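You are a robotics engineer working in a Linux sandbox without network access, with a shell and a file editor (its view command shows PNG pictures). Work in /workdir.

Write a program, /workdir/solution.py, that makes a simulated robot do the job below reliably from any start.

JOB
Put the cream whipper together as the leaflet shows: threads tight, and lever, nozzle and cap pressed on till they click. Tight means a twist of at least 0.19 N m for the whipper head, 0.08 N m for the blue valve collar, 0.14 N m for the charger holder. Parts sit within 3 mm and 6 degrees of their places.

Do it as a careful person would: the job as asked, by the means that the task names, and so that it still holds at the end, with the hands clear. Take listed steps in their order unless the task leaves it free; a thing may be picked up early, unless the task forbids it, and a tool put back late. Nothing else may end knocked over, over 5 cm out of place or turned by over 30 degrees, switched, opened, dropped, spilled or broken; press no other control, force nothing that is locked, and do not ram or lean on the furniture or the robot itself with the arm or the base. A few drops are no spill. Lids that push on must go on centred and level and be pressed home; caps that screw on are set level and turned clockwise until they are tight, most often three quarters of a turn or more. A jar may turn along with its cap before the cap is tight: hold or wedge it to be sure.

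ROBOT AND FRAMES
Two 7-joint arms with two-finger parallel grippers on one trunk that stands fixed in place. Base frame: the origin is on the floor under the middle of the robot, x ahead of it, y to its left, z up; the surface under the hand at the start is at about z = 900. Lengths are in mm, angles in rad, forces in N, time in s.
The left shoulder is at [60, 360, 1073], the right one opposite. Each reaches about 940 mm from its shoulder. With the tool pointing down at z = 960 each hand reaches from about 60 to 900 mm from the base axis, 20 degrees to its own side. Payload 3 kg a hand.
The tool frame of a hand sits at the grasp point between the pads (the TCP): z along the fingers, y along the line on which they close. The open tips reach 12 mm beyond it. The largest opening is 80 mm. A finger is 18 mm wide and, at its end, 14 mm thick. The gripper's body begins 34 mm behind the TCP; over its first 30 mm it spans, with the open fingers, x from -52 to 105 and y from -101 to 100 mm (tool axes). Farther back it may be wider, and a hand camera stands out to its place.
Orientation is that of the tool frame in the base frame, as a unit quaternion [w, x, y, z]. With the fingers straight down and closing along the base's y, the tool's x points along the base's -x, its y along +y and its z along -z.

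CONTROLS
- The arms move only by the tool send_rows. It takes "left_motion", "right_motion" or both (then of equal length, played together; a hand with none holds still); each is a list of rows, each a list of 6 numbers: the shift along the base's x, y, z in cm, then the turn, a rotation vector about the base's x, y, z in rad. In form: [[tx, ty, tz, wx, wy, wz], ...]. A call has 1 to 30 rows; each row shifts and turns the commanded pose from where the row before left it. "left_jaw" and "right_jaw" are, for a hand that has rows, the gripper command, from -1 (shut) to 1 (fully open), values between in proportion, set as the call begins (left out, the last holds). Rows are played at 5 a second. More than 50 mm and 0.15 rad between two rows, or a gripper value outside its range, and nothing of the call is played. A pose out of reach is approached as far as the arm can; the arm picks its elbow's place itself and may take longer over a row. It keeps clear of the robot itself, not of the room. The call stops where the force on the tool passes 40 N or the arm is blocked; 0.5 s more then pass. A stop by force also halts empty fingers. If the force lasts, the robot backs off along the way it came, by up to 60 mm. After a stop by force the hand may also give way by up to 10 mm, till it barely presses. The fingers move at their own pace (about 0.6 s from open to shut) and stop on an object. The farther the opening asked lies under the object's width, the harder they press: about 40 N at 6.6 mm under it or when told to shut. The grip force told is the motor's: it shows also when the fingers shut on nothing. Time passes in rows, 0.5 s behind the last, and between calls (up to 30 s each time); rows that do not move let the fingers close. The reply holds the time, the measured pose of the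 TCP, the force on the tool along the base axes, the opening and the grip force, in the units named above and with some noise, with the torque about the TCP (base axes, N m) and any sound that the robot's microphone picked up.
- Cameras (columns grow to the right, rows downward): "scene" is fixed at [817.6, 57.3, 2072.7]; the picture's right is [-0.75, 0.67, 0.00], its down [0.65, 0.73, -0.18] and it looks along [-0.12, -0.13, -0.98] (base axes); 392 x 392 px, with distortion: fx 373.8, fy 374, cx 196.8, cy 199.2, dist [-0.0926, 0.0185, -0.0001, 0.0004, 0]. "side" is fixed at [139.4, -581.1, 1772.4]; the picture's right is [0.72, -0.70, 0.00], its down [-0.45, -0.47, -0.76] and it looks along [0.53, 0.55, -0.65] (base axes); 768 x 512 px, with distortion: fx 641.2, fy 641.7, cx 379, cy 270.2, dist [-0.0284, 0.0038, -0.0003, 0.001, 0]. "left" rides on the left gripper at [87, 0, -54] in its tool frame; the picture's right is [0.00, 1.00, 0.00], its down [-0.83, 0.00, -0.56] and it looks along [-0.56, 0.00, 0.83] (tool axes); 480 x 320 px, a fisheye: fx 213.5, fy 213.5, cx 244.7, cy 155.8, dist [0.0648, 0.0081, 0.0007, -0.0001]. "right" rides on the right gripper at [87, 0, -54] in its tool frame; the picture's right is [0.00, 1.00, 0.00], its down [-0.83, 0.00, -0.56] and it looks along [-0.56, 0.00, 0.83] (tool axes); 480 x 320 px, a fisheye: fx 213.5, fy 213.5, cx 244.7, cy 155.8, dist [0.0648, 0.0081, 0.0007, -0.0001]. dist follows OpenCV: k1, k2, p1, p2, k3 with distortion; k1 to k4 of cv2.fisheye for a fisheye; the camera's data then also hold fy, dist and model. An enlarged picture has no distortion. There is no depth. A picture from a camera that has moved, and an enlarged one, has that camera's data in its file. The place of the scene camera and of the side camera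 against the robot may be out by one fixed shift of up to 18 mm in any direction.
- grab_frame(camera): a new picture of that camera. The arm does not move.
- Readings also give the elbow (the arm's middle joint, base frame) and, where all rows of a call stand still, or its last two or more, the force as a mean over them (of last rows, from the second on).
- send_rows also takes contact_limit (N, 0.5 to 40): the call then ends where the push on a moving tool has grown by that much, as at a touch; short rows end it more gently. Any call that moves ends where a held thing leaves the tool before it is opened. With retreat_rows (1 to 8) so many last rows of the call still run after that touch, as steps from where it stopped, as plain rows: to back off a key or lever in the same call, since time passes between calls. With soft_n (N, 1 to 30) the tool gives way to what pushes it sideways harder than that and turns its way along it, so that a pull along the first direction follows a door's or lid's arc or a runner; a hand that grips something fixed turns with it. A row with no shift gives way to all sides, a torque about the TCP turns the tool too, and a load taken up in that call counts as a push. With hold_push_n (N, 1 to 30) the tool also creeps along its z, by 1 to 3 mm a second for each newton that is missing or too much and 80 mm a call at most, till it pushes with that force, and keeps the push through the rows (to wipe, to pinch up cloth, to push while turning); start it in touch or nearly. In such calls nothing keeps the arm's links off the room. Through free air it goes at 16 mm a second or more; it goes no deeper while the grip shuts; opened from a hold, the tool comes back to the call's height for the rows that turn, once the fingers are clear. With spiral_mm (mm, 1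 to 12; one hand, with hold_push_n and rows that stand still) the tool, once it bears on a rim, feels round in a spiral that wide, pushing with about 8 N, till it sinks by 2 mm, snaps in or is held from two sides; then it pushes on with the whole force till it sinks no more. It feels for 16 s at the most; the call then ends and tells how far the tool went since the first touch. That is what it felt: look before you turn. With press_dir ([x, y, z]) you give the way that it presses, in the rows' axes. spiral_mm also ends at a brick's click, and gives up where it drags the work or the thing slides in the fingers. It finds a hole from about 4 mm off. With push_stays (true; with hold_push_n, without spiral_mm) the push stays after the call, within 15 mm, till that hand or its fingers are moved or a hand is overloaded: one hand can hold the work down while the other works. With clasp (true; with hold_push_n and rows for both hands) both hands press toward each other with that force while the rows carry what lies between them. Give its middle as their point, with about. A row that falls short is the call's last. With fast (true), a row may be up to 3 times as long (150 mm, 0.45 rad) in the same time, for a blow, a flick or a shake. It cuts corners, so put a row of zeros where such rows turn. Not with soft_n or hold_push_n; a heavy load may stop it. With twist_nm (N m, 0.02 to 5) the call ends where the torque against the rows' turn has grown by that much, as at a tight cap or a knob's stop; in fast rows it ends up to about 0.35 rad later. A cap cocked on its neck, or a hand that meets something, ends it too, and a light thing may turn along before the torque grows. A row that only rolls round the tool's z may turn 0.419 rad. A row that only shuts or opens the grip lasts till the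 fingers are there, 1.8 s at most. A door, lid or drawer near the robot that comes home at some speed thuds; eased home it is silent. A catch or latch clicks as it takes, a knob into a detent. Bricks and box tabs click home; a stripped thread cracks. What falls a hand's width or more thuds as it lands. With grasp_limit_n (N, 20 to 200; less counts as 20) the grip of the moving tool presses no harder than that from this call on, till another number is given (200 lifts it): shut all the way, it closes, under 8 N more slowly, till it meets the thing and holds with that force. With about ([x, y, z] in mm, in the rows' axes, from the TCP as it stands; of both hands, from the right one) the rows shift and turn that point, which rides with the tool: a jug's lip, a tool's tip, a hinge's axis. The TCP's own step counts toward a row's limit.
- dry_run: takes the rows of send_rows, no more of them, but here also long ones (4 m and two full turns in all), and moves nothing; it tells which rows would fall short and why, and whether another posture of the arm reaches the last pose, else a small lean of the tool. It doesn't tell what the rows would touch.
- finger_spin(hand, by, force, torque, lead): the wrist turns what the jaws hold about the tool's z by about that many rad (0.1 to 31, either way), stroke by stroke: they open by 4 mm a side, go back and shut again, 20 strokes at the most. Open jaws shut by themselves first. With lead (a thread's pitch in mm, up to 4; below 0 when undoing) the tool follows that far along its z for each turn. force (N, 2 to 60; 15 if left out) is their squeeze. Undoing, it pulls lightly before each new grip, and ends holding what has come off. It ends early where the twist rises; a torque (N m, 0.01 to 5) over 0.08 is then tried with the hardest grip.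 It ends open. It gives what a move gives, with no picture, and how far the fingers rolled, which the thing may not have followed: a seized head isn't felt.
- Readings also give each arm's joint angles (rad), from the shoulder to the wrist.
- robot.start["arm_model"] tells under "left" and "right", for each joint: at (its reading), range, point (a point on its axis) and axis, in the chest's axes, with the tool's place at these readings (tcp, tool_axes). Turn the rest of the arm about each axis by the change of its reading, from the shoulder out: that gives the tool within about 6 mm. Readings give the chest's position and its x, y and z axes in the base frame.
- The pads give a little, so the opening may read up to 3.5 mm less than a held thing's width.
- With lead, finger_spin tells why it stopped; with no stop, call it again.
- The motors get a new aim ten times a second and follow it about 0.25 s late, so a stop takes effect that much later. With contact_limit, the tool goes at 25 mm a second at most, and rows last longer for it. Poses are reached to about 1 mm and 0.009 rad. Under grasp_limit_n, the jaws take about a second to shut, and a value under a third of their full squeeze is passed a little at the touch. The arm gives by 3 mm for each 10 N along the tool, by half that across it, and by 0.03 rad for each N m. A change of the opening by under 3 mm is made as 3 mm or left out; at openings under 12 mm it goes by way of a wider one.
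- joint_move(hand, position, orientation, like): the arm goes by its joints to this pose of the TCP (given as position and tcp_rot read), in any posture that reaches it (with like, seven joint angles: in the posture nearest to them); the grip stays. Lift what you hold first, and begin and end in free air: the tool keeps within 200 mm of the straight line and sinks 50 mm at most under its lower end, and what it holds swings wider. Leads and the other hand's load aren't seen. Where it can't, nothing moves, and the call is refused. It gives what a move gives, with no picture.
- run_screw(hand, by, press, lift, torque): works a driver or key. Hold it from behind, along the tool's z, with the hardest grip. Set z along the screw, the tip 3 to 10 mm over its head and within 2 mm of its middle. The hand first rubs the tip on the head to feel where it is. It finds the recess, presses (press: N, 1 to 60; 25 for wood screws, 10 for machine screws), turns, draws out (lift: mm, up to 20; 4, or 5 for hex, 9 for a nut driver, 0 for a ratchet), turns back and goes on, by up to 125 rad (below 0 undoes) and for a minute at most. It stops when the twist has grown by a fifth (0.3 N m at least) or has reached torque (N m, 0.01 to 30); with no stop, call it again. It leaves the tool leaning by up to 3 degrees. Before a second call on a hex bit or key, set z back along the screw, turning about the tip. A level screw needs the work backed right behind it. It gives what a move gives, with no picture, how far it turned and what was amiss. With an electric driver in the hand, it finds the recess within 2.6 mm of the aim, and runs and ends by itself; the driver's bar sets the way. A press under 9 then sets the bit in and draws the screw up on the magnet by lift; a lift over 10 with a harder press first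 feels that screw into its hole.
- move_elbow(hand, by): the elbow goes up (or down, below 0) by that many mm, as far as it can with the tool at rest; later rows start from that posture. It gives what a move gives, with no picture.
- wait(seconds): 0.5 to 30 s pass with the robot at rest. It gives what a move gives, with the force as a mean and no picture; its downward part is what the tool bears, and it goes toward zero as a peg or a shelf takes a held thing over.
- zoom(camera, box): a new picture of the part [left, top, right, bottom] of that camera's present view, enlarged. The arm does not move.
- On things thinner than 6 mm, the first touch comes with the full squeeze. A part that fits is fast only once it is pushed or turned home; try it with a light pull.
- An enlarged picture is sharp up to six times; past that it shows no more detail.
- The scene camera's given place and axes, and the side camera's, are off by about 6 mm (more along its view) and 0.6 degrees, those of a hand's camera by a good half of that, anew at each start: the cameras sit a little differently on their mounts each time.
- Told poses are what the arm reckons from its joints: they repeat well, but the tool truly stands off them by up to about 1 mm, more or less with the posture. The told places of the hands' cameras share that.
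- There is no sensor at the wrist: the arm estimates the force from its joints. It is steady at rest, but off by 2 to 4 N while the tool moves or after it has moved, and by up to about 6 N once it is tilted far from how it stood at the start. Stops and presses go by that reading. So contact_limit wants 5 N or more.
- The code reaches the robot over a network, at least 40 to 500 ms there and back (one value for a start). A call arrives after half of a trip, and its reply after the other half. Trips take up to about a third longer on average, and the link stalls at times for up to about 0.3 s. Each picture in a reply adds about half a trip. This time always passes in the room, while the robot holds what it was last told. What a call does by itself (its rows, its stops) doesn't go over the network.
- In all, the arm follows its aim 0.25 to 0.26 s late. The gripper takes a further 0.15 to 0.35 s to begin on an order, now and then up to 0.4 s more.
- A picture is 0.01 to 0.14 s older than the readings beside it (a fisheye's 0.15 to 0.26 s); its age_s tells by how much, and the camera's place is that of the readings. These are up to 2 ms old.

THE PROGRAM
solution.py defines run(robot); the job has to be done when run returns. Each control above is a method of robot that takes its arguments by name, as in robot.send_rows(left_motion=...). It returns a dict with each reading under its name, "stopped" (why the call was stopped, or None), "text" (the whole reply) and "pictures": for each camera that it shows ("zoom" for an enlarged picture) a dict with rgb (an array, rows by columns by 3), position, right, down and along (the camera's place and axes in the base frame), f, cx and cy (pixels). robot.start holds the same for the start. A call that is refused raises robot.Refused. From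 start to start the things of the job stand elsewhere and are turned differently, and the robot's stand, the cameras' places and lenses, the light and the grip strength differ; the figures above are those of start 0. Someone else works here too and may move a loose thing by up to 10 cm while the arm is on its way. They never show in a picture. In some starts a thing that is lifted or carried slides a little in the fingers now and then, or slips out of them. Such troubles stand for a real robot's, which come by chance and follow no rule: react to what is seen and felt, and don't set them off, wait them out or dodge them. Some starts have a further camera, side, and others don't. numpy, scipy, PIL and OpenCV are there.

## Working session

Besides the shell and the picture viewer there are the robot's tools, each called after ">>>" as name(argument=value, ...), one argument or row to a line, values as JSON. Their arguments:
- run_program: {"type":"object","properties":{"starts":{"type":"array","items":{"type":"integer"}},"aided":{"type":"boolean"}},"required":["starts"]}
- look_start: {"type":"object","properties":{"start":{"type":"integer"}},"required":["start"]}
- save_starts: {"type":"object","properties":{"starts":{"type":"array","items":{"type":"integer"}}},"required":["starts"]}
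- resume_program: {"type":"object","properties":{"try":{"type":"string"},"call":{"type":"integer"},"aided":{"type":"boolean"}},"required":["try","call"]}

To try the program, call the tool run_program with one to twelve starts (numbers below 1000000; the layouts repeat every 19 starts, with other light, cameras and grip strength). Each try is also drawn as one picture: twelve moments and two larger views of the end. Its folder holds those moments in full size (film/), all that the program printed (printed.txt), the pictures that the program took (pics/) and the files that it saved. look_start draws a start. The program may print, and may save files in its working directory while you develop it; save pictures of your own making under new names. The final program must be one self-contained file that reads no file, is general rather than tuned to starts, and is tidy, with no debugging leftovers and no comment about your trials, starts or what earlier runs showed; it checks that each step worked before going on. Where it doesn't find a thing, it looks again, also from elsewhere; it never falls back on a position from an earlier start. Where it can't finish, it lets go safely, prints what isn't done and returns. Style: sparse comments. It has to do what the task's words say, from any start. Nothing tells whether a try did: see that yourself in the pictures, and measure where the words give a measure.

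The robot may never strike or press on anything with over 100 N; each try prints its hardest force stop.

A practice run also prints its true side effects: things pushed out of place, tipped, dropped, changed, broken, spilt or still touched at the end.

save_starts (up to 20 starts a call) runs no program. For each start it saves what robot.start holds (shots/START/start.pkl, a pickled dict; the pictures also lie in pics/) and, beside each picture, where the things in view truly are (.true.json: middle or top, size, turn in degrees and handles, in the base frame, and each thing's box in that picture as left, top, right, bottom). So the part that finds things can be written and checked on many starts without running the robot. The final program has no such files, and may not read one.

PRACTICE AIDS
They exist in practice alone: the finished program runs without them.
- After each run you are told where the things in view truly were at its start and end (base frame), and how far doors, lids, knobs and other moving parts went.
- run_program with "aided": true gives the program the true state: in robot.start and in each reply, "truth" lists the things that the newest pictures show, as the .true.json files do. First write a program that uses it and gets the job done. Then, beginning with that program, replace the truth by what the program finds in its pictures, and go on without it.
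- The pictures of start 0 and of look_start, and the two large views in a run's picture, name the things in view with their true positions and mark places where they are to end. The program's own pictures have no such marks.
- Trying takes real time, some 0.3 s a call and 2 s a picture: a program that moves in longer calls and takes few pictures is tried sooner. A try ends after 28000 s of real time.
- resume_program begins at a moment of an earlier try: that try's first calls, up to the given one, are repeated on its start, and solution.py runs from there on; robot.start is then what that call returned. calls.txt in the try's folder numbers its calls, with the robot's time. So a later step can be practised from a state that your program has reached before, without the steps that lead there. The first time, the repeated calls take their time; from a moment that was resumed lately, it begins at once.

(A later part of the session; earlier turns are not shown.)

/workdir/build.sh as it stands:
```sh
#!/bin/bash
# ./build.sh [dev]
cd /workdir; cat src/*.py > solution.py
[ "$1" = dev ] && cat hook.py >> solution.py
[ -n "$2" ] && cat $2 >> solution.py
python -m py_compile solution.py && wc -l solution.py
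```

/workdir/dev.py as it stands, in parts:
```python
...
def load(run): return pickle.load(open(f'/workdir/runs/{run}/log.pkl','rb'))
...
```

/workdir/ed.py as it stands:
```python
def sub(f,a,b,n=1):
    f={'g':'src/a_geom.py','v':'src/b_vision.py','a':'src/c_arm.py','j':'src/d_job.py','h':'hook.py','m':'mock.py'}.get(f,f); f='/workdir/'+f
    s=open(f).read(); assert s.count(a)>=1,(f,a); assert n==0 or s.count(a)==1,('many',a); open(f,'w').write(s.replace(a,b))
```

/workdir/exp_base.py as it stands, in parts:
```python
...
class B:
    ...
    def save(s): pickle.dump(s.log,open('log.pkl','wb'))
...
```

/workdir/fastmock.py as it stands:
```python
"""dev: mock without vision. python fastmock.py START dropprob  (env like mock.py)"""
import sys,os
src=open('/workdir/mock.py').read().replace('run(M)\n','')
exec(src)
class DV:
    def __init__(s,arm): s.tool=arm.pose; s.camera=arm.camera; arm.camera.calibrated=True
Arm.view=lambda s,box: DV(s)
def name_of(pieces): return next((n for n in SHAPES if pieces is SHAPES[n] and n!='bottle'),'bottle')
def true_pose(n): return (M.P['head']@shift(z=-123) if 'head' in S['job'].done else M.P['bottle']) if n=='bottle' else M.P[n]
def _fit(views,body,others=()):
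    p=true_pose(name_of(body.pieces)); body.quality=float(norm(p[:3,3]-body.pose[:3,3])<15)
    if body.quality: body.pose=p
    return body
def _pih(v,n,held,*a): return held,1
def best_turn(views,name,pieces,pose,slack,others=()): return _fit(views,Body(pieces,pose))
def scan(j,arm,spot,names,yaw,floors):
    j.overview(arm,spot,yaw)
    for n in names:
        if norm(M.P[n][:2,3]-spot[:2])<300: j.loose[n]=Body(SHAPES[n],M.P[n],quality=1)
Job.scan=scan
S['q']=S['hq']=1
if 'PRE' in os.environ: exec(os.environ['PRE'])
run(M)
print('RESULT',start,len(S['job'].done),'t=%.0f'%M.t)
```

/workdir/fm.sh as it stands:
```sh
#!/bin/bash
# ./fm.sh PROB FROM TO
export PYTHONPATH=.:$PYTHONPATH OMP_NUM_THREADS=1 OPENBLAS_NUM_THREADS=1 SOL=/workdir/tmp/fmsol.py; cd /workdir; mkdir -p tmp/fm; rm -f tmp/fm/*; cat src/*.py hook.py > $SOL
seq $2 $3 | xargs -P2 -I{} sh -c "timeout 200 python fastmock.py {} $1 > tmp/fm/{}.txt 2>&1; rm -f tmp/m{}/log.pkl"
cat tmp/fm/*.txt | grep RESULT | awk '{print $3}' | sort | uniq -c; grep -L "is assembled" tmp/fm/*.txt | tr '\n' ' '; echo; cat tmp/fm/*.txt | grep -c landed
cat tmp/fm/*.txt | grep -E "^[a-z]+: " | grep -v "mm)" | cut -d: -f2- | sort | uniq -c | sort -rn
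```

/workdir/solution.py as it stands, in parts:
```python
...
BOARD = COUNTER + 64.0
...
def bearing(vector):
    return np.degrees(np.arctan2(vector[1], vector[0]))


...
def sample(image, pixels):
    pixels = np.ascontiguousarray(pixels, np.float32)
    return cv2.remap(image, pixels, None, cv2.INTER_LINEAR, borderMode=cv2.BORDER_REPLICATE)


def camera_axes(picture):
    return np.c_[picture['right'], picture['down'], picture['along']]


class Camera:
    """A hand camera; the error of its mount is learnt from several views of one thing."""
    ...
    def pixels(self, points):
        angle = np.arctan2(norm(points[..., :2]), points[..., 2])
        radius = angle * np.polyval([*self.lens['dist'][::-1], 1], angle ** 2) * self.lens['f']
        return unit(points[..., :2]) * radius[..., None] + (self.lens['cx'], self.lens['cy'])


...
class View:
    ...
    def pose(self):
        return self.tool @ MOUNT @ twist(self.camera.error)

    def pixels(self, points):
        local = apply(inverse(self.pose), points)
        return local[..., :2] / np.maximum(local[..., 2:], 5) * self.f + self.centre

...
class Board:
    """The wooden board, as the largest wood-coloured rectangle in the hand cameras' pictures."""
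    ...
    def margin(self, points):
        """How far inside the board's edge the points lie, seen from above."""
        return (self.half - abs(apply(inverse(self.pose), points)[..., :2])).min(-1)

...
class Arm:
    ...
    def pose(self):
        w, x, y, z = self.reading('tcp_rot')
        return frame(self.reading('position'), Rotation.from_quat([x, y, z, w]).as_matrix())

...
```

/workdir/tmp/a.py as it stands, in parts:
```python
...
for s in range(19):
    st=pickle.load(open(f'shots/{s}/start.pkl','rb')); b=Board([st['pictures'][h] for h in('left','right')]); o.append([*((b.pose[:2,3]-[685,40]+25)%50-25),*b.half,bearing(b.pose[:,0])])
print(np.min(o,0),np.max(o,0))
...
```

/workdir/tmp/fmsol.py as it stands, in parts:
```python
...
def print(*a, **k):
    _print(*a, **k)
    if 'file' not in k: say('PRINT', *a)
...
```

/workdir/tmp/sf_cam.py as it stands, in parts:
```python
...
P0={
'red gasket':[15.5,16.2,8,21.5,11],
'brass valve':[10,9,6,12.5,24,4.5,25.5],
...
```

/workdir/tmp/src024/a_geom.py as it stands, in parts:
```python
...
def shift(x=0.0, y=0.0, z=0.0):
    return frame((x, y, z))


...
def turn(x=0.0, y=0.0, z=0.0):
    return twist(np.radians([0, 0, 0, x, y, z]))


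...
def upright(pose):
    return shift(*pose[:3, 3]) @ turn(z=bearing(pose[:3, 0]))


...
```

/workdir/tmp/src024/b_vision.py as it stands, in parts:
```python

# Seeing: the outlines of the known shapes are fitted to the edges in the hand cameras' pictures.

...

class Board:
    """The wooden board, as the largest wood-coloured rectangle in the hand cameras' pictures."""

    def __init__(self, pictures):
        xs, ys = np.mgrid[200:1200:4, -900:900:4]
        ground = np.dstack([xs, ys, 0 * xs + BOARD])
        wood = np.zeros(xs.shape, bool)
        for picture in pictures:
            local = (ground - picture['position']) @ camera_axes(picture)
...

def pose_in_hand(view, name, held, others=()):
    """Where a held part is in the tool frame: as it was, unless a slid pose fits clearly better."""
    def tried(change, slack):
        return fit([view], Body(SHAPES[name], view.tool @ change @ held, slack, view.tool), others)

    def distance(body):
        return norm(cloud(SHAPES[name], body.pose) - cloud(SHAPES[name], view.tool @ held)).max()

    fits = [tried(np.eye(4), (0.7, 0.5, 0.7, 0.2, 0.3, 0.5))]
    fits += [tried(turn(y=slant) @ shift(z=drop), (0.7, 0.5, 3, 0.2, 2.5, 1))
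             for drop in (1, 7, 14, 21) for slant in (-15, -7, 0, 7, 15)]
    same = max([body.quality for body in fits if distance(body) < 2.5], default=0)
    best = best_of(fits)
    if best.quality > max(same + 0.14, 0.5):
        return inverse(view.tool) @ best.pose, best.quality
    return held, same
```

```bash
cd /workdir && cat > tmp/t2.py <<'EOF'
import pickle,glob,json,re
from PIL import Image
exec(open('solution.py').read())
np.set_printoptions(precision=1,suppress=True)
def pics(d):
    out=[]
    for h in('left','right'):
        p=json.load(open(f'{d}/pics/000_{h}.json')); p['rgb']=np.array(Image.open(f'{d}/pics/000_{h}.png').convert('RGB')); out.append(p)
    return out
EOF
python - <<'EOF'
exec(open('tmp/t2.py').read())
rows=[]
for s in (147,138):
    P=pics(f'runs/024_start{s}'); b=Board(P); print(b.pose[:2,3],b.half,bearing(b.pose[:3,0]))
    xs, ys = np.mgrid[450:1000:2, -650:350:2]; g=np.dstack([xs,ys,0*xs+BOARD]); r=[]
    for p in P:
        im=sample(p['rgb'],Camera(p).pixels((g-p['position'])@camera_axes(p))); im[abs(b.margin(g))<1]=(255,0,0); im[(abs(xs-735)<156)&(abs(ys+160)<391)&((abs(xs-735)>153)|(abs(ys+160)>388))]=(0,255,0); r.append(im)
    rows.append(np.hstack(r))
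Image.fromarray(np.vstack(rows)).save('tmp/m.png')
EOF
```

```text
[ 722. -158.] [166. 390.] 0.0
[ 723.1 -162.8] [166. 394.] -0.5305023193359375
```

View /workdir/tmp/m.png

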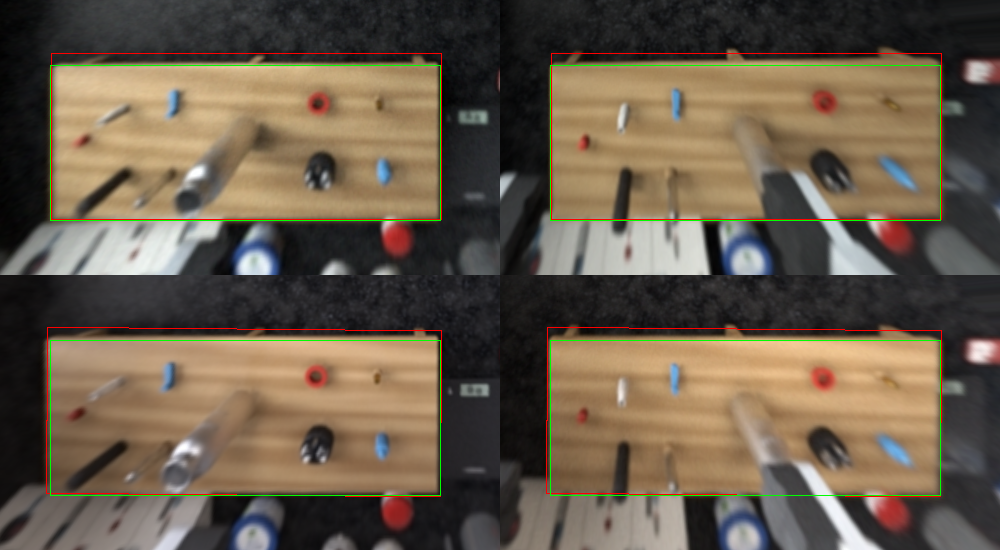

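```bash
cd /workdir && python - <<'EOF'
exec(open('tmp/t2.py').read())
import os
lay={}
for s in range(19):
    d=json.load(open(sorted(glob.glob(f'shots/{s}/pics/*left.true.json'))[0])); d=d if isinstance(d,list) else d['things']
    t=[x for x in d if x['name']=='red gasket']; lay[s]=np.array(t[0]['centre'][:2])+(85,-150)
seen={}
for d in glob.glob('runs/*_start*'):
    s=int(d.split('start')[1])
    if os.path.exists(d+'/pics/000_left.json') and int(d[5:8]) not in (9,18,19): seen[s]=d
data={s:pics(d) for s,d in seen.items()}
for s in range(19): st=pickle.load(open(f'shots/{s}/start.pkl','rb')); data[s]=[st['pictures'][h] for h in('left','right')]
src=open('src/b_vision.py').read(); src=src[src.index('class Board'):src.index('def pose_in_hand')]
for k in ('9, 9','9, 19','9, 25','15, 15','19, 19','25, 25'):
    exec(src.replace('9, 9',k)); E=[]
    for s,P in data.items():
        b=Board(P); c=lay[s%19]
        E.append(b.margin(np.c_[c+np.array([(-155,-200),(-155,200),(155,0),(0,-390),(0,390)]),[964]*5]))
    E=np.array(E); print(k,len(E),'min',E.min(0),'mean',E.mean(0),'max',E.max(0))
EOF
```

```text
9, 9 94 min [ -2.  -2. -10.  -8. -16.] mean [ 8.4  9.2 -0.1  3.  -0.3] max [24.7 24.  16.  22.  17.4]
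9, 19 94 min [ -2.  -2. -12.  -8. -16.] mean [ 6.   6.1 -1.2  2.9 -0.5] max [16. 16. 14. 22. 18.]
9, 25 94 min [ -2.  -2. -12.  -8. -16.] mean [ 5.9  5.9 -1.8  2.9 -0.6] max [14. 14. 10. 22. 18.]
15, 15 94 min [ -2.   -2.  -10.9  -8.2 -16. ] mean [ 6.6  6.8 -1.   2.2 -1.1] max [16.  16.  14.  22.  14.9]
19, 19 94 min [  -2.  -76.  -12.   -8. -266.] mean [  6.   -6.3  -1.4   1.8 -47.9] max [16.  16.  14.  22.  14.9]
25, 25 94 min [ -60.  -78.  -12. -250. -268.] mean [   4.8  -67.9   -3.    -7.9 -257.8] max [  14.  -56.   10.   22. -246.]
```

```bash
cd /workdir && export PYTHONPATH=.:$PYTHONPATH; python - <<'EOF'
from ed import sub
sub('v','cv2.MORPH_OPEN, np.ones((9, 9)))','cv2.MORPH_OPEN, np.ones((9, 21)))')
u='''def upright(pose):
    return shift(*pose[:3, 3]) @ turn(z=bearing(pose[:3, 0]))


'''
sub('g',u,'')
sub('m','COL=dict(',u+'COL=dict(')
EOF
timeout 500 ./fm.sh 0.1 440 458; ./build.sh; mkdir -p tmp/src025; cp src/*.py tmp/src025
```

```text
     19 9

15
      4  the gasket is not in the fingers
      4  the cap is not in the fingers
      3  it has to be gripped from another side
      2  the nozzle is not in the fingers
      2  the holder is not in the fingers
      2  the charger is not in the fingers
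      1  the collar is not in the fingers
      1  no hand can grip it the way it lies
1446 solution.py
```

>>> run_program(
  starts=[200,201,202,203,204,205,206,207,208,209,210,211],
)

```text
start 200: the program ran to its end; ended at 718 s after 380 calls; force stops 0; side effects: none; picture: runs/025_start200/film.png
truly, at the start (base frame, mm): whipper bottle middle [710.0, -10.0, 1033.0], turned -90.0 degrees; red gasket middle [650.0, 140.0, 969.0], turned -90.0 degrees; brass valve middle [650.0, 260.0, 977.0], turned -90.0 degrees; cream charger middle [795.0, -160.0, 997.0], turned -90.0 degrees; whipper head middle [780.0, 145.0, 982.0], turned -90.0 degrees; blue valve collar middle [780.0, 270.0, 983.0], turned -90.0 degrees; blue lever middle [651.0, -150.0, 972.0], turned -90.0 degrees; charger holder middle [795.0, -250.0, 1000.0], turned -90.0 degrees; white nozzle middle [665.0, -250.0, 986.0], turned -90.0 degrees; red nozzle cap middle [725.0, -330.0, 972.0], turned -90.0 degrees
truly, at the end (base frame, mm): whipper bottle middle [628.0, -72.0, 1033.0], turned -99.0 degrees; red gasket middle [628.0, -73.0, 1099.0], turned -99.0 degrees; brass valve middle [624.0, -88.0, 1125.0], turned -88.0 degrees; cream charger middle [631.0, -57.0, 1145.0], turned -45.0 degrees; whipper head middle [628.0, -72.0, 1106.0], turned 77.0 degrees; blue valve collar middle [624.0, -87.0, 1132.0], turned -88.0 degrees; blue lever middle [665.0, -81.0, 1121.0], turned 76.0 degrees; charger holder middle [631.0, -58.0, 1149.0], turned -89.0 degrees; white nozzle middle [624.0, -87.0, 1163.0], turned -14.0 degrees; red nozzle cap middle [624.0, -87.0, 1185.0], turned -30.0 degrees; kitchen scale tare button middle [714.0, 415.0, 919.0], slid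 to -0.0 (shut 0.0, open 2.0)
truly, parts that move: kitchen scale tare button slides from 0 (shut) to 2 (open) mm: -0 at the start, -0 to -0 on the way, -0 at the end; dial turns from 0 (shut) to 355 (open) degrees: 0 at the start, 0 to 0 on the way, 0 at the end
gasket: in place (+0.6 mm)
head: tight at 0.74 N m (+0.8 mm)
valve: in place (+0.7 mm)
collar: tight at 0.32 N m (-0.0 mm)
lever: clicked on (-0.3 mm)
charger: in place (+0.6 mm)
holder: tight at 0.37 N m (-0.1 mm)
nozzle: clicked on (+0.4 mm)
cap: clicked on (+0.2 mm)
The whipper is assembled.

start 201: the program ran to its end; ended at 1317 s after 658 calls; force stops 0; side effects: none; picture: runs/025_start201/film.png
truly, at the start (base frame, mm): whipper bottle middle [660.0, -60.0, 1033.0], turned -90.0 degrees; red gasket middle [600.0, 90.0, 969.0], turned -90.0 degrees; brass valve middle [600.0, 210.0, 977.0], turned -90.0 degrees; cream charger middle [745.0, -210.0, 997.0], turned -90.0 degrees; whipper head middle [730.0, 95.0, 982.0], turned -90.0 degrees; blue valve collar middle [730.0, 220.0, 983.0], turned -90.0 degrees; blue lever middle [601.0, -200.0, 972.0], turned -90.0 degrees; charger holder middle [745.0, -300.0, 1000.0], turned -90.0 degrees; white nozzle middle [615.0, -300.0, 986.0], turned -90.0 degrees; red nozzle cap middle [675.0, -380.0, 972.0], turned -90.0 degrees
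truly, at the end (base frame, mm): whipper bottle middle [579.0, 39.0, 1033.0], turned -100.0 degrees; red gasket middle [579.0, 39.0, 1099.0], turned -100.0 degrees; brass valve middle [576.0, 24.0, 1125.0], turned -88.0 degrees; cream charger middle [978.0, 238.0, 909.0], turned -74.0 degrees; whipper head middle [579.0, 39.0, 1106.0], turned 78.0 degrees; blue valve collar middle [576.0, 24.0, 1132.0], turned -87.0 degrees; blue lever middle [617.0, 31.0, 1121.0], turned 78.0 degrees; charger holder middle [745.0, -300.0, 1000.0], turned -90.0 degrees; white nozzle middle [615.0, -300.0, 986.0], turned -90.0 degrees; red nozzle cap middle [675.0, -380.0, 972.0], turned -90.0 degrees; kitchen scale tare button middle [664.0, 365.0, 919.0], slid to -0.0 (shut 0.0, open 2.0); silicone spatula middle [590.0, 620.0, 906.0], turned -90.0 degrees
truly, parts that move: kitchen scale tare button slides from 0 (shut) to 2 (open) mm: -0 at the start, -0 to -0 on the way, -0 at the end; dial turns from 0 (shut) to 355 (open) degrees: 0 at the start, 0 to 0 on the way, 0 at the end
gasket: in place (+0.2 mm)
head: tight at 0.85 N m (+0.7 mm)
valve: in place (+0.3 mm)
collar: tight at 0.37 N m (-0.1 mm)
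lever: clicked on (-0.5 mm)
charger: the charger is not in the fingers
charger: the charger is not in the fingers
charger: it is hemmed in
  return _methods._mean(a, axis=axis, dtype=dtype,
  ret = um.true_divide(
charger: it is hemmed in
charger: it is hemmed in
charger: it is hemmed in
charger: it is hemmed in
charger: it is hemmed in
charger: it is hemmed in
charger: it is hemmed in
charger: it is hemmed in
charger: it is hemmed in
charger: it is hemmed in
charger: it is hemmed in
Stopped: the charger could not be found or fitted.
Not fitted: charger, holder, nozzle, cap.

start 202: the program ran to its end; ended at 786 s after 357 calls; force stops 0; side effects: none; picture: runs/025_start202/film.png
truly, at the start (base frame, mm): whipper bottle middle [660.0, -10.0, 1033.0], turned -90.0 degrees; red gasket middle [600.0, 140.0, 969.0], turned -90.0 degrees; brass valve middle [600.0, 260.0, 977.0], turned -90.0 degrees; cream charger middle [745.0, -160.0, 997.0], turned -90.0 degrees; whipper head middle [730.0, 145.0, 982.0], turned -90.0 degrees; blue valve collar middle [730.0, 270.0, 983.0], turned -90.0 degrees; blue lever middle [601.0, -150.0, 972.0], turned -90.0 degrees; charger holder middle [745.0, -250.0, 1000.0], turned -90.0 degrees; white nozzle middle [615.0, -250.0, 986.0], turned -90.0 degrees; red nozzle cap middle [675.0, -330.0, 972.0], turned -90.0 degrees; pastry board middle [685.0, -10.0, 938.0], turned -90.0 degrees; kitchen scale tare button middle [664.0, 415.0, 919.0], slid to -0.0 (shut 0.0, open 2.0); dial middle [890.0, 300.0, 948.0], turned to 0.0 degrees (shut 0.0, open 355.0)
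truly, at the end (base frame, mm): whipper bottle middle [584.0, 4.0, 1033.0], turned -99.0 degrees; red gasket middle [583.0, 4.0, 1099.0], turned -99.0 degrees; brass valve middle [581.0, -12.0, 1125.0], turned -85.0 degrees; cream charger middle [587.0, 18.0, 1145.0], turned -55.0 degrees; whipper head middle [584.0, 4.0, 1106.0], turned 81.0 degrees; blue valve collar middle [581.0, -12.0, 1132.0], turned -84.0 degrees; blue lever middle [621.0, -3.0, 1121.0], turned 80.0 degrees; charger holder middle [586.0, 18.0, 1149.0], turned -86.0 degrees; white nozzle middle [581.0, -12.0, 1163.0], turned 14.0 degrees; red nozzle cap middle [581.0, -12.0, 1185.0], turned -12.0 degrees; kitchen scale tare button middle [664.0, 415.0, 919.0], slid to -0.0 (shut 0.0, open 2.0)
truly, parts that move: kitchen scale tare button slides from 0 (shut) to 2 (open) mm: -0 at the start, -0 to -0 on the way, -0 at the end; dial turns from 0 (shut) to 355 (open) degrees: 0 at the start, 0 to 0 on the way, 0 at the end
gasket: in place (-0.5 mm)
head: tight at 0.67 N m (-0.0 mm)
valve: in place (-0.1 mm)
collar: tight at 0.29 N m (-0.7 mm)
lever: clicked on (-0.7 mm)
charger: in place (+0.2 mm)
holder: tight at 0.29 N m (-0.2 mm)
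nozzle: clicked on (-0.0 mm)
cap: clicked on (-0.1 mm)
The whipper is assembled.

start 203: the program ran to its end; ended at 877 s after 384 calls; force stops 0; side effects: none; picture: runs/025_start203/film.png
truly, at the start (base frame, mm): whipper bottle middle [710.0, -160.0, 1033.0], turned -90.0 degrees; red gasket middle [650.0, -10.0, 969.0], turned -90.0 degrees; brass valve middle [650.0, 110.0, 977.0], turned -90.0 degrees; cream charger middle [795.0, -310.0, 997.0], turned -90.0 degrees; whipper head middle [780.0, -5.0, 982.0], turned -90.0 degrees; blue valve collar middle [780.0, 120.0, 983.0], turned -90.0 degrees; blue lever middle [651.0, -300.0, 972.0], turned -90.0 degrees; charger holder middle [795.0, -400.0, 1000.0], turned -90.0 degrees; white nozzle middle [665.0, -400.0, 986.0], turned -90.0 degrees; red nozzle cap middle [725.0, -480.0, 972.0], turned -90.0 degrees
truly, at the end (base frame, mm): whipper bottle middle [627.0, -73.0, 1033.0], turned -164.0 degrees; red gasket middle [627.0, -73.0, 1099.0], turned -179.0 degrees; brass valve middle [627.0, -88.0, 1125.0], turned 46.0 degrees; cream charger middle [627.0, -58.0, 1145.0], turned -91.0 degrees; whipper head middle [627.0, -73.0, 1106.0], turned 90.0 degrees; blue valve collar middle [628.0, -89.0, 1132.0], turned -89.0 degrees; blue lever middle [666.0, -73.0, 1121.0], turned 89.0 degrees; charger holder middle [627.0, -58.0, 1149.0], turned -90.0 degrees; white nozzle middle [628.0, -89.0, 1163.0], turned -1.0 degrees; red nozzle cap middle [627.0, -89.0, 1185.0], turned -15.0 degrees; silicone spatula middle [640.0, 520.0, 906.0], turned -90.0 degrees
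truly, parts that move: kitchen scale tare button slides from 0 (shut) to 2 (open) mm: -0 at the start, -0 to -0 on the way, -0 at the end; dial turns from 0 (shut) to 355 (open) degrees: 0 at the start, 0 to 0 on the way, 0 at the end
gasket: in place (-0.5 mm)
head: tight at 0.73 N m (-0.1 mm)
valve: in place (-0.5 mm)
collar: tight at 0.36 N m (-0.8 mm)
lever: clicked on (-1.0 mm)
charger: in place (+0.2 mm)
holder: tight at 0.30 N m (-0.5 mm)
nozzle: clicked on (-0.3 mm)
cap: clicked on (-0.2 mm)
The whipper is assembled.

start 204: the program ran to its end; ended at 809 s after 380 calls; force stops 0; side effects: none; picture: runs/025_start204/film.png
truly, at the start (base frame, mm): whipper bottle middle [710.0, -160.0, 1033.0], turned -90.0 degrees; red gasket middle [650.0, -10.0, 969.0], turned -90.0 degrees; brass valve middle [650.0, 110.0, 977.0], turned -90.0 degrees; cream charger middle [795.0, -310.0, 997.0], turned -90.0 degrees; whipper head middle [780.0, -5.0, 982.0], turned -90.0 degrees; blue valve collar middle [780.0, 120.0, 983.0], turned -90.0 degrees; blue lever middle [651.0, -300.0, 972.0], turned -90.0 degrees; charger holder middle [795.0, -400.0, 1000.0], turned -90.0 degrees; white nozzle middle [665.0, -400.0, 986.0], turned -90.0 degrees; red nozzle cap middle [725.0, -480.0, 972.0], turned -90.0 degrees
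truly, at the end (base frame, mm): whipper bottle middle [622.0, -69.0, 1033.0], turned -152.0 degrees; red gasket middle [622.0, -69.0, 1099.0], turned -152.0 degrees; cream charger middle [622.0, -54.0, 1145.0], turned -94.0 degrees; whipper head middle [622.0, -69.0, 1106.0], turned 87.0 degrees; blue valve collar middle [621.0, -85.0, 1132.0], turned -94.0 degrees; blue lever middle [660.0, -72.0, 1121.0], turned 85.0 degrees; charger holder middle [623.0, -54.0, 1149.0], turned -95.0 degrees; white nozzle middle [621.0, -85.0, 1163.0], turned -5.0 degrees; red nozzle cap middle [621.0, -85.0, 1185.0], turned -20.0 degrees; silicone spatula middle [640.0, 520.0, 906.0], turned -90.0 degrees
truly, parts that move: dial turns from 0 (shut) to 355 (open) degrees: 0 at the start, 0 to 0 on the way, 0 at the end; kitchen scale tare button slides from 0 (shut) to 2 (open) mm: -0 at the start, -0 to -0 on the way, -0 at the end
gasket: in place (+0.4 mm)
head: tight at 0.66 N m (+0.7 mm)
valve: in place (+0.8 mm)
collar: tight at 0.35 N m (+0.2 mm)
lever: clicked on (+0.2 mm)
charger: in place (+1.2 mm)
holder: tight at 0.29 N m (+0.6 mm)
nozzle: clicked on (+0.9 mm)
cap: clicked on (+0.8 mm)
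The whipper is assembled.

start 205: the program ran to its end; ended at 989 s after 435 calls; force stops 0; side effects: none; picture: runs/025_start205/film.png
truly, at the start (base frame, mm): whipper bottle middle [660.0, -60.0, 1033.0], turned -90.0 degrees; red gasket middle [600.0, 90.0, 969.0], turned -90.0 degrees; brass valve middle [600.0, 210.0, 977.0], turned -90.0 degrees; cream charger middle [745.0, -210.0, 997.0], turned -90.0 degrees; whipper head middle [730.0, 95.0, 982.0], turned -90.0 degrees; blue valve collar middle [730.0, 220.0, 983.0], turned -90.0 degrees; blue lever middle [601.0, -200.0, 972.0], turned -90.0 degrees; charger holder middle [745.0, -300.0, 1000.0], turned -90.0 degrees; white nozzle middle [615.0, -300.0, 986.0], turned -90.0 degrees; red nozzle cap middle [675.0, -380.0, 972.0], turned -90.0 degrees
truly, at the end (base frame, mm): whipper bottle middle [583.0, 4.0, 1033.0], turned -99.0 degrees; red gasket middle [583.0, 4.0, 1099.0], turned 4.0 degrees; brass valve middle [580.0, -11.0, 1125.0], turned -87.0 degrees; cream charger middle [587.0, 19.0, 1145.0], turned 163.0 degrees; whipper head middle [583.0, 4.0, 1106.0], turned 77.0 degrees; blue valve collar middle [580.0, -11.0, 1132.0], turned -87.0 degrees; blue lever middle [621.0, -4.0, 1121.0], turned 78.0 degrees; charger holder middle [587.0, 19.0, 1149.0], turned -88.0 degrees; white nozzle middle [580.0, -11.0, 1163.0], turned -13.0 degrees; red nozzle cap middle [580.0, -11.0, 1185.0], turned -29.0 degrees; kitchen scale tare button middle [664.0, 365.0, 919.0], slid to -0.0 (shut 0.0, open 2.0); silicone spatula middle [590.0, 620.0, 906.0], turned -90.0 degrees
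truly, parts that move: kitchen scale tare button slides from 0 (shut) to 2 (open) mm: -0 at the start, -0 to -0 on the way, -0 at the end; dial turns from 0 (shut) to 355 (open) degrees: 0 at the start, 0 to 0 on the way, 0 at the end
gasket: in place (+1.7 mm)
head: tight at 0.90 N m (+2.0 mm)
valve: in place (+2.0 mm)
collar: tight at 0.31 N m (+1.1 mm)
lever: clicked on (-1.7 mm)
charger: the charger is not in the fingers
charger: it is no longer where it was seen
charger: the charger is not in the fingers
charger: the charger is not in the fingers
charger: in place (-0.4 mm)
holder: tight at 0.36 N m (-1.1 mm)
nozzle: clicked on (-0.8 mm)
cap: clicked on (-1.0 mm)
The whipper is assembled.

start 206: the program ran to its end; ended at 773 s after 355 calls; force stops 0; side effects: none; picture: runs/025_start206/film.png
truly, at the start (base frame, mm): whipper bottle middle [660.0, -10.0, 1033.0], turned -90.0 degrees; red gasket middle [600.0, 140.0, 969.0], turned -90.0 degrees; brass valve middle [600.0, 260.0, 977.0], turned -90.0 degrees; cream charger middle [745.0, -160.0, 997.0], turned -90.0 degrees; whipper head middle [730.0, 145.0, 982.0], turned -90.0 degrees; blue valve collar middle [730.0, 270.0, 983.0], turned -90.0 degrees; blue lever middle [601.0, -150.0, 972.0], turned -90.0 degrees; charger holder middle [745.0, -250.0, 1000.0], turned -90.0 degrees; white nozzle middle [615.0, -250.0, 986.0], turned -90.0 degrees; red nozzle cap middle [675.0, -330.0, 972.0], turned -90.0 degrees; pastry board middle [685.0, -10.0, 938.0], turned -90.0 degrees
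truly, at the end (base frame, mm): whipper bottle middle [579.0, 4.0, 1033.0], turned -99.0 degrees; red gasket middle [579.0, 4.0, 1099.0], turned -99.0 degrees; brass valve middle [577.0, -11.0, 1125.0], turned -97.0 degrees; cream charger middle [581.0, 18.0, 1145.0], turned -38.0 degrees; whipper head middle [579.0, 4.0, 1106.0], turned 83.0 degrees; blue valve collar middle [577.0, -12.0, 1132.0], turned -97.0 degrees; blue lever middle [617.0, -1.0, 1121.0], turned 82.0 degrees; charger holder middle [581.0, 19.0, 1149.0], turned -98.0 degrees; white nozzle middle [577.0, -12.0, 1163.0], turned -9.0 degrees; red nozzle cap middle [577.0, -12.0, 1185.0], turned -24.0 degrees; kitchen scale tare button middle [664.0, 415.0, 919.0], slid to -0.0 (shut 0.0, open 2.0)
truly, parts that move: kitchen scale tare button slides from 0 (shut) to 2 (open) mm: -0 at the start, -0 to -0 on the way, -0 at the end; dial turns from 0 (shut) to 355 (open) degrees: 0 at the start, 0 to 0 on the way, 0 at the end
gasket: in place (+0.5 mm)
head: tight at 0.62 N m (+0.9 mm)
valve: in place (+0.5 mm)
collar: tight at 0.22 N m (-0.1 mm)
lever: clicked on (-0.2 mm)
charger: in place (+0.7 mm)
holder: tight at 0.39 N m (+0.2 mm)
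nozzle: clicked on (+0.3 mm)
cap: clicked on (+0.4 mm)
The whipper is assembled.

start 207: the program ran to its end; ended at 661 s after 348 calls; force stops 0; side effects: none; picture: runs/025_start207/film.png
truly, at the start (base frame, mm): whipper bottle middle [660.0, -60.0, 1033.0], turned -90.0 degrees; red gasket middle [600.0, 90.0, 969.0], turned -90.0 degrees; brass valve middle [600.0, 210.0, 977.0], turned -90.0 degrees; cream charger middle [745.0, -210.0, 997.0], turned -90.0 degrees; whipper head middle [730.0, 95.0, 982.0], turned -90.0 degrees; blue valve collar middle [730.0, 220.0, 983.0], turned -90.0 degrees; blue lever middle [601.0, -200.0, 972.0], turned -90.0 degrees; charger holder middle [745.0, -300.0, 1000.0], turned -90.0 degrees; white nozzle middle [615.0, -300.0, 986.0], turned -90.0 degrees; red nozzle cap middle [675.0, -380.0, 972.0], turned -90.0 degrees; kitchen scale tare button middle [664.0, 365.0, 919.0], slid to -0.0 (shut 0.0, open 2.0)
truly, at the end (base frame, mm): whipper bottle middle [575.0, -30.0, 1033.0], turned -100.0 degrees; red gasket middle [575.0, -29.0, 1099.0], turned -96.0 degrees; brass valve middle [574.0, -45.0, 1125.0], turned -96.0 degrees; cream charger middle [577.0, -15.0, 1145.0], turned -52.0 degrees; whipper head middle [575.0, -30.0, 1106.0], turned 84.0 degrees; blue valve collar middle [573.0, -45.0, 1132.0], turned -97.0 degrees; blue lever middle [613.0, -34.0, 1121.0], turned 83.0 degrees; charger holder middle [577.0, -15.0, 1149.0], turned -97.0 degrees; white nozzle middle [573.0, -45.0, 1163.0], turned -7.0 degrees; red nozzle cap middle [573.0, -45.0, 1185.0], turned -22.0 degrees; kitchen scale tare button middle [664.0, 365.0, 919.0], slid to -0.0 (shut 0.0, open 2.0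); silicone spatula middle [590.0, 620.0, 906.0], turned -90.0 degrees
truly, parts that move: kitchen scale tare button slides from 0 (shut) to 2 (open) mm: -0 at the start, -0 to -0 on the way, -0 at the end; dial turns from 0 (shut) to 355 (open) degrees: 0 at the start, 0 to 0 on the way, 0 at the end
gasket: in place (+0.4 mm)
head: tight at 0.63 N m (+0.7 mm)
valve: in place (+0.6 mm)
collar: tight at 0.35 N m (+0.2 mm)
lever: clicked on (-0.3 mm)
charger: in place (+0.5 mm)
holder: tight at 0.47 N m (-0.2 mm)
nozzle: clicked on (+1.1 mm)
cap: clicked on (+0.2 mm)
The whipper is assembled.

start 208: the program ran to its end; ended at 679 s after 353 calls; force stops 0; side effects: none; picture: runs/025_start208/film.png
truly, at the start (base frame, mm): whipper bottle middle [660.0, -110.0, 1033.0], turned -90.0 degrees; red gasket middle [600.0, 40.0, 969.0], turned -90.0 degrees; brass valve middle [600.0, 160.0, 977.0], turned -90.0 degrees; cream charger middle [745.0, -260.0, 997.0], turned -90.0 degrees; whipper head middle [730.0, 45.0, 982.0], turned -90.0 degrees; blue valve collar middle [730.0, 170.0, 983.0], turned -90.0 degrees; blue lever middle [601.0, -250.0, 972.0], turned -90.0 degrees; charger holder middle [745.0, -350.0, 1000.0], turned -90.0 degrees; white nozzle middle [615.0, -350.0, 986.0], turned -90.0 degrees; red nozzle cap middle [675.0, -430.0, 972.0], turned -90.0 degrees
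truly, at the end (base frame, mm): whipper bottle middle [579.0, -80.0, 1033.0], turned -106.0 degrees; red gasket middle [579.0, -81.0, 1099.0], turned 29.0 degrees; brass valve middle [575.0, -96.0, 1125.0], turned -90.0 degrees; cream charger middle [583.0, -66.0, 1145.0], turned -47.0 degrees; whipper head middle [579.0, -80.0, 1106.0], turned 75.0 degrees; blue valve collar middle [575.0, -95.0, 1132.0], turned -90.0 degrees; blue lever middle [616.0, -91.0, 1121.0], turned 73.0 degrees; charger holder middle [583.0, -66.0, 1149.0], turned -91.0 degrees; white nozzle middle [575.0, -95.0, 1163.0], turned -16.0 degrees; red nozzle cap middle [575.0, -95.0, 1185.0], turned -31.0 degrees; silicone spatula middle [590.0, 570.0, 906.0], turned -90.0 degrees; kitchen scale tare button middle [664.0, 315.0, 919.0], slid to -0.0 (shut 0.0, open 2.0)
truly, parts that move: kitchen scale tare button slides from 0 (shut) to 2 (open) mm: -0 at the start, -0 to -0 on the way, -0 at the end; dial turns from 0 (shut) to 355 (open) degrees: 0 at the start, 0 to 0 on the way, 0 at the end
gasket: in place (+0.4 mm)
head: tight at 0.60 N m (+0.9 mm)
valve: in place (+0.5 mm)
collar: tight at 0.24 N m (-0.0 mm)
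lever: clicked on (-0.6 mm)
charger: in place (+0.7 mm)
holder: tight at 0.27 N m (+0.1 mm)
nozzle: clicked on (+0.2 mm)
cap: clicked on (+0.3 mm)
The whipper is assembled.

start 209: the program ran to its end; ended at 729 s after 363 calls; force stops 0; side effects: none; picture: runs/025_start209/film.png
truly, at the start (base frame, mm): whipper bottle middle [660.0, 40.0, 1033.0], turned -90.0 degrees; red gasket middle [600.0, 190.0, 969.0], turned -90.0 degrees; brass valve middle [600.0, 310.0, 977.0], turned -90.0 degrees; cream charger middle [745.0, -110.0, 997.0], turned -90.0 degrees; whipper head middle [730.0, 195.0, 982.0], turned -90.0 degrees; blue valve collar middle [730.0, 320.0, 983.0], turned -90.0 degrees; blue lever middle [601.0, -100.0, 972.0], turned -90.0 degrees; charger holder middle [745.0, -200.0, 1000.0], turned -90.0 degrees; white nozzle middle [615.0, -200.0, 986.0], turned -90.0 degrees; red nozzle cap middle [675.0, -280.0, 972.0], turned -90.0 degrees
truly, at the end (base frame, mm): whipper bottle middle [576.0, 13.0, 1033.0], turned -99.0 degrees; red gasket middle [576.0, 13.0, 1099.0], turned -101.0 degrees; brass valve middle [572.0, -2.0, 1125.0], turned -86.0 degrees; cream charger middle [579.0, 28.0, 1145.0], turned -59.0 degrees; whipper head middle [576.0, 13.0, 1106.0], turned 78.0 degrees; blue valve collar middle [572.0, -3.0, 1132.0], turned -88.0 degrees; blue lever middle [613.0, 4.0, 1121.0], turned 77.0 degrees; charger holder middle [579.0, 27.0, 1149.0], turned -89.0 degrees; white nozzle middle [572.0, -3.0, 1163.0], turned -14.0 degrees; red nozzle cap middle [572.0, -3.0, 1185.0], turned -28.0 degrees; kitchen scale tare button middle [664.0, 465.0, 919.0], slid to -0.0 (shut 0.0, open 2.0)
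truly, parts that move: kitchen scale tare button slides from 0 (shut) to 2 (open) mm: -0 at the start, -0 to -0 on the way, -0 at the end; dial turns from 0 (shut) to 355 (open) degrees: 0 at the start, 0 to 0 on the way, 0 at the end
gasket: in place (+0.5 mm)
head: tight at 0.53 N m (+0.9 mm)
valve: in place (+0.5 mm)
collar: tight at 0.25 N m (-0.0 mm)
lever: clicked on (-0.4 mm)
charger: in place (+0.2 mm)
holder: tight at 0.20 N m (-0.2 mm)
nozzle: clicked on (+0.7 mm)
cap: clicked on (-0.2 mm)
The whipper is assembled.

start 210: the program ran to its end; ended at 784 s after 372 calls; force stops 0; side effects: none; picture: runs/025_start210/film.png
truly, at the start (base frame, mm): whipper bottle middle [660.0, -60.0, 1033.0], turned -90.0 degrees; red gasket middle [600.0, 90.0, 969.0], turned -90.0 degrees; brass valve middle [600.0, 210.0, 977.0], turned -90.0 degrees; cream charger middle [745.0, -210.0, 997.0], turned -90.0 degrees; whipper head middle [730.0, 95.0, 982.0], turned -90.0 degrees; blue valve collar middle [730.0, 220.0, 983.0], turned -90.0 degrees; blue lever middle [601.0, -200.0, 972.0], turned -90.0 degrees; charger holder middle [745.0, -300.0, 1000.0], turned -90.0 degrees; white nozzle middle [615.0, -300.0, 986.0], turned -90.0 degrees; red nozzle cap middle [675.0, -380.0, 972.0], turned -90.0 degrees; kitchen scale tare button middle [664.0, 365.0, 919.0], slid to -0.0 (shut 0.0, open 2.0); pastry board middle [685.0, -60.0, 938.0], turned -90.0 degrees
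truly, at the end (base frame, mm): whipper bottle middle [579.0, -22.0, 1033.0], turned -100.0 degrees; red gasket middle [579.0, -22.0, 1099.0], turned -98.0 degrees; brass valve middle [577.0, -38.0, 1125.0], turned -30.0 degrees; cream charger middle [581.0, -8.0, 1145.0], turned -38.0 degrees; whipper head middle [579.0, -22.0, 1106.0], turned 83.0 degrees; blue valve collar middle [577.0, -38.0, 1132.0], turned -83.0 degrees; blue lever middle [617.0, -27.0, 1121.0], turned 82.0 degrees; charger holder middle [581.0, -7.0, 1149.0], turned -98.0 degrees; white nozzle middle [577.0, -38.0, 1163.0], turned -33.0 degrees; red nozzle cap middle [577.0, -38.0, 1185.0], turned 5.0 degrees; kitchen scale tare button middle [664.0, 365.0, 919.0], slid to -0.0 (shut 0.0, open 2.0); silicone spatula middle [590.0, 620.0, 906.0], turned -90.0 degrees
truly, parts that move: kitchen scale tare button slides from 0 (shut) to 2 (open) mm: -0 at the start, -0 to -0 on the way, -0 at the end; dial turns from 0 (shut) to 355 (open) degrees: 0 at the start, 0 to 0 on the way, 0 at the end
gasket: in place (-0.1 mm)
head: tight at 0.92 N m (+0.1 mm)
valve: the valve is not in the fingers
valve: in place (-0.0 mm)
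collar: tight at 0.39 N m (-0.5 mm)
lever: clicked on (-0.7 mm)
charger: in place (+0.4 mm)
holder: tight at 0.50 N m (-0.2 mm)
nozzle: clicked on (+0.1 mm)
cap: clicked on (+0.1 mm)
The whipper is assembled.

start 211: the program ran to its end; ended at 437 s after 237 calls; force stops 0; side effects: whipper gasket is still touched; picture: runs/025_start211/film.png
truly, at the start (base frame, mm): whipper bottle middle [660.0, -10.0, 1033.0], turned -90.0 degrees; red gasket middle [600.0, 140.0, 969.0], turned -90.0 degrees; brass valve middle [600.0, 260.0, 977.0], turned -90.0 degrees; cream charger middle [745.0, -160.0, 997.0], turned -90.0 degrees; whipper head middle [730.0, 145.0, 982.0], turned -90.0 degrees; blue valve collar middle [730.0, 270.0, 983.0], turned -90.0 degrees; blue lever middle [601.0, -150.0, 972.0], turned -90.0 degrees; charger holder middle [745.0, -250.0, 1000.0], turned -90.0 degrees; white nozzle middle [615.0, -250.0, 986.0], turned -90.0 degrees; red nozzle cap middle [675.0, -330.0, 972.0], turned -90.0 degrees; kitchen scale tare button middle [664.0, 415.0, 919.0], slid to -0.0 (shut 0.0, open 2.0)
truly, at the end (base frame, mm): whipper bottle middle [579.0, -30.0, 1033.0], turned -89.0 degrees; red gasket middle [430.0, 423.0, 1250.0], turned -90.0 degrees; brass valve middle [600.0, 260.0, 977.0], turned -90.0 degrees; cream charger middle [745.0, -160.0, 997.0], turned -90.0 degrees; whipper head middle [729.0, 157.0, 982.0], turned -89.0 degrees; blue valve collar middle [730.0, 270.0, 983.0], turned -90.0 degrees; blue lever middle [601.0, -150.0, 972.0], turned -90.0 degrees; charger holder middle [745.0, -250.0, 1000.0], turned -90.0 degrees; white nozzle middle [615.0, -250.0, 986.0], turned -90.0 degrees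; red nozzle cap middle [675.0, -330.0, 972.0], turned -90.0 degrees; kitchen scale tare button middle [664.0, 415.0, 919.0], slid to -0.0 (shut 0.0, open 2.0)
truly, parts that move: kitchen scale tare button slides from 0 (shut) to 2 (open) mm: -0 at the start, -0 to -0 on the way, -0 at the end; dial turns from 0 (shut) to 355 (open) degrees: 0 at the start, 0 to 0 on the way, 0 at the end
gasket: its top is -3 mm from its place
gasket: in place (-2.5 mm)
head: the fingers met something on the way to it
head: the fingers met something on the way to it
head: the fingers met something on the way to it
head: the fingers met something on the way to it
head: the fingers met something on the way to it
head: the fingers met something on the way to it
head: the fingers met something on the way to it
head: the fingers met something on the way to it
head: the fingers met something on the way to it
head: the fingers met something on the way to it
head: the fingers met something on the way to it
head: the fingers met something on the way to it
head: the fingers met something on the way to it
head: the fingers met something on the way to it
Stopped: the head could not be found or fitted.
Not fitted: head, valve, collar, lever, charger, holder, nozzle, cap.
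```

```bash
cd /workdir; sed -n 1,200p runs/025_start211/calls.txt | cut -c1-150 | sed -n 28,85p; ls runs/025_start211/pics | wc -l
```

```text
28 36.4 s send_rows
29 40.0 s joint_move
30 47.0 s send_rows
31 47.2 s zoom
32 51.3 s send_rows
33 53.1 s send_rows
34 55.5 s send_rows
35 56.9 s send_rows
36 58.5 s send_rows
37 62.2 s send_rows
38 62.4 s zoom
39 66.8 s send_rows
40 67.0 s zoom
41 70.9 s send_rows
42 71.1 s zoom
43 72.4 s send_rows
44 74.4 s send_rows
45 75.9 s send_rows
46 77.2 s send_rows
47 78.7 s send_rows
48 82.3 s send_rows
49 82.5 s zoom
50 83.6 s zoom
51 86.5 s send_rows
52 89.0 s send_rows
53 90.7 s send_rows
54 108.0 s send_rows
55 109.6 s send_rows
56 110.9 s send_rows
57 112.5 s send_rows
58 113.8 s send_rows
59 117.2 s send_rows
60 118.7 s send_rows
61 120.0 s send_rows
62 121.5 s send_rows
63 123.6 s send_rows
64 123.8 s zoom
65 124.3 s zoom
66 127.0 s send_rows
67 127.2 s zoom
68 131.6 s send_rows
69 131.8 s zoom
70 135.4 s send_rows
71 136.7 s send_rows
72 138.0 s send_rows
73 139.6 s send_rows
74 140.8 s send_rows
75 144.2 s send_rows
76 145.7 s send_rows
77 148.0 s send_rows
78 148.2 s zoom
79 152.7 s send_rows
80 152.9 s zoom
81 158.4 s send_rows
82 158.6 s zoom
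83 159.9 s send_rows
84 161.2 s send_rows
85 162.5 s send_rows
182
```

View /workdir/runs/025_start211/film.png

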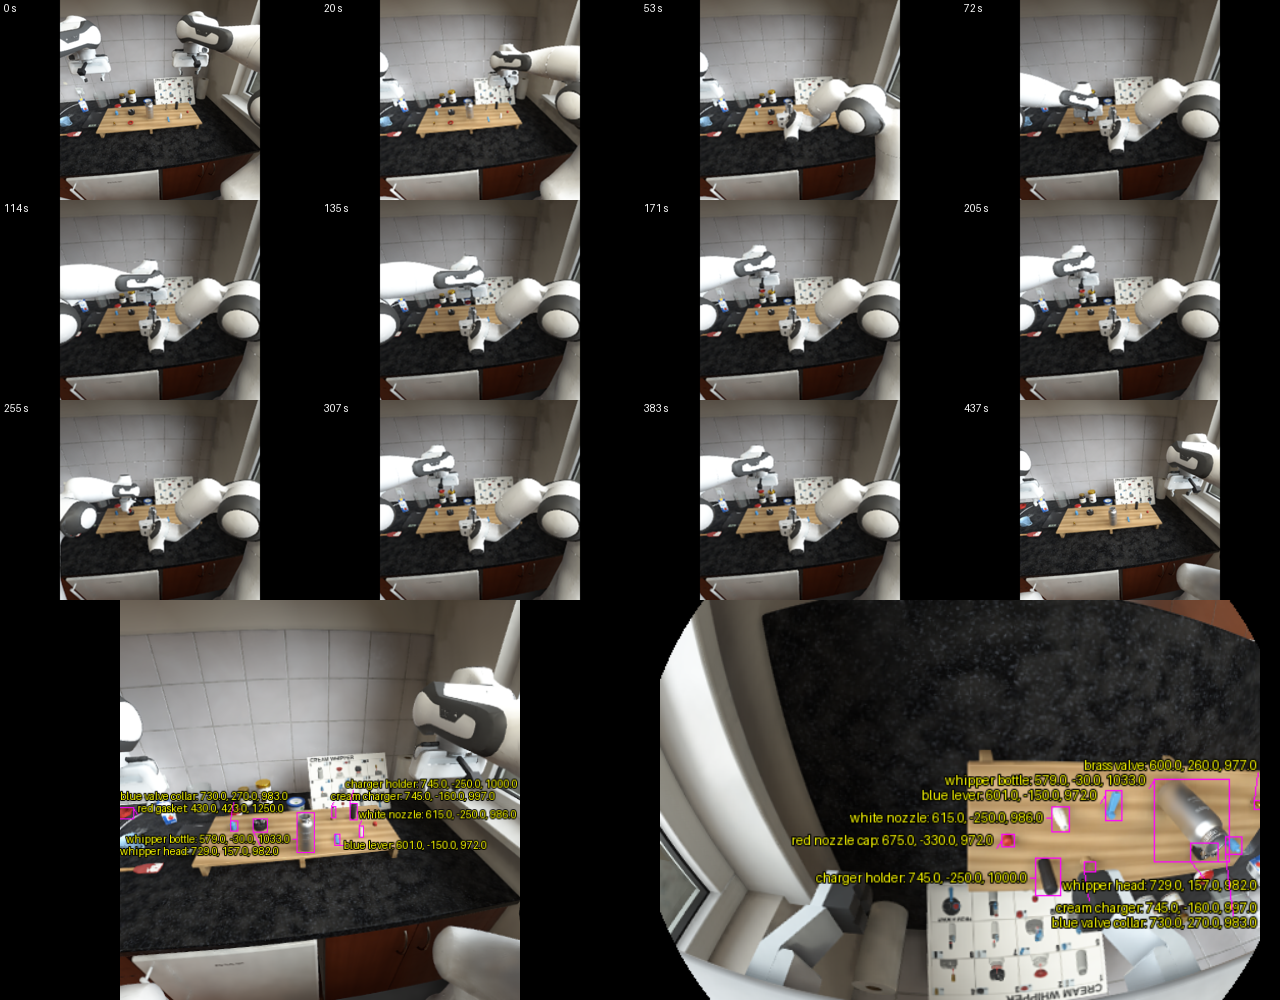

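```bash
cd /workdir && cat mont.py | head -20; ls runs/025_start211/pics | grep png | sed -n 22,40p | tr '\n' ' '; python mont.py 5 300 $(ls runs/025_start211/pics/*.png | sed -n 26,35p)
```

```text
import sys,cv2,numpy as np
# usage: mont.py cols width [rot] files...
a=sys.argv[1:]; cols=int(a[0]); w=int(a[1]); a=a[2:]
rot=a[0]=='rot'
if rot: a=a[1:]
ims=[]
for f in a:
    im=cv2.imread(f)
    if rot: im=im[::-1,::-1].copy()
    h=int(round(w*2/3))
    s=min(w/im.shape[1],h/im.shape[0]); im=cv2.resize(im,None,fx=s,fy=s,interpolation=cv2.INTER_AREA if s<1 else cv2.INTER_CUBIC)
    o=np.zeros((h,w,3),np.uint8); o[:min(h,im.shape[0]),:min(w,im.shape[1])]=im[:h,:w]
    cv2.putText(o,f.split('/')[-1][:-4],(3,14),0,0.45,(0,255,0),1); ims.append(o)
while len(ims)%cols: ims.append(ims[0]*0)
cv2.imwrite('/workdir/tmp/m.png',np.vstack([np.hstack(ims[i:i+cols]) for i in range(0,len(ims),cols)]))
025_zoom.png 029_zoom.png 031_zoom.png 037_zoom.png 046_zoom.png 049_zoom.png 051_zoom.png 060_zoom.png 061_zoom.png 079_zoom.png 080_zoom.png 083_zoom.png 085_zoom.png 096_zoom.png 099_zoom.png 101_zoom.png 109_zoom.png 110_zoom.png 111_zoom.png 
```

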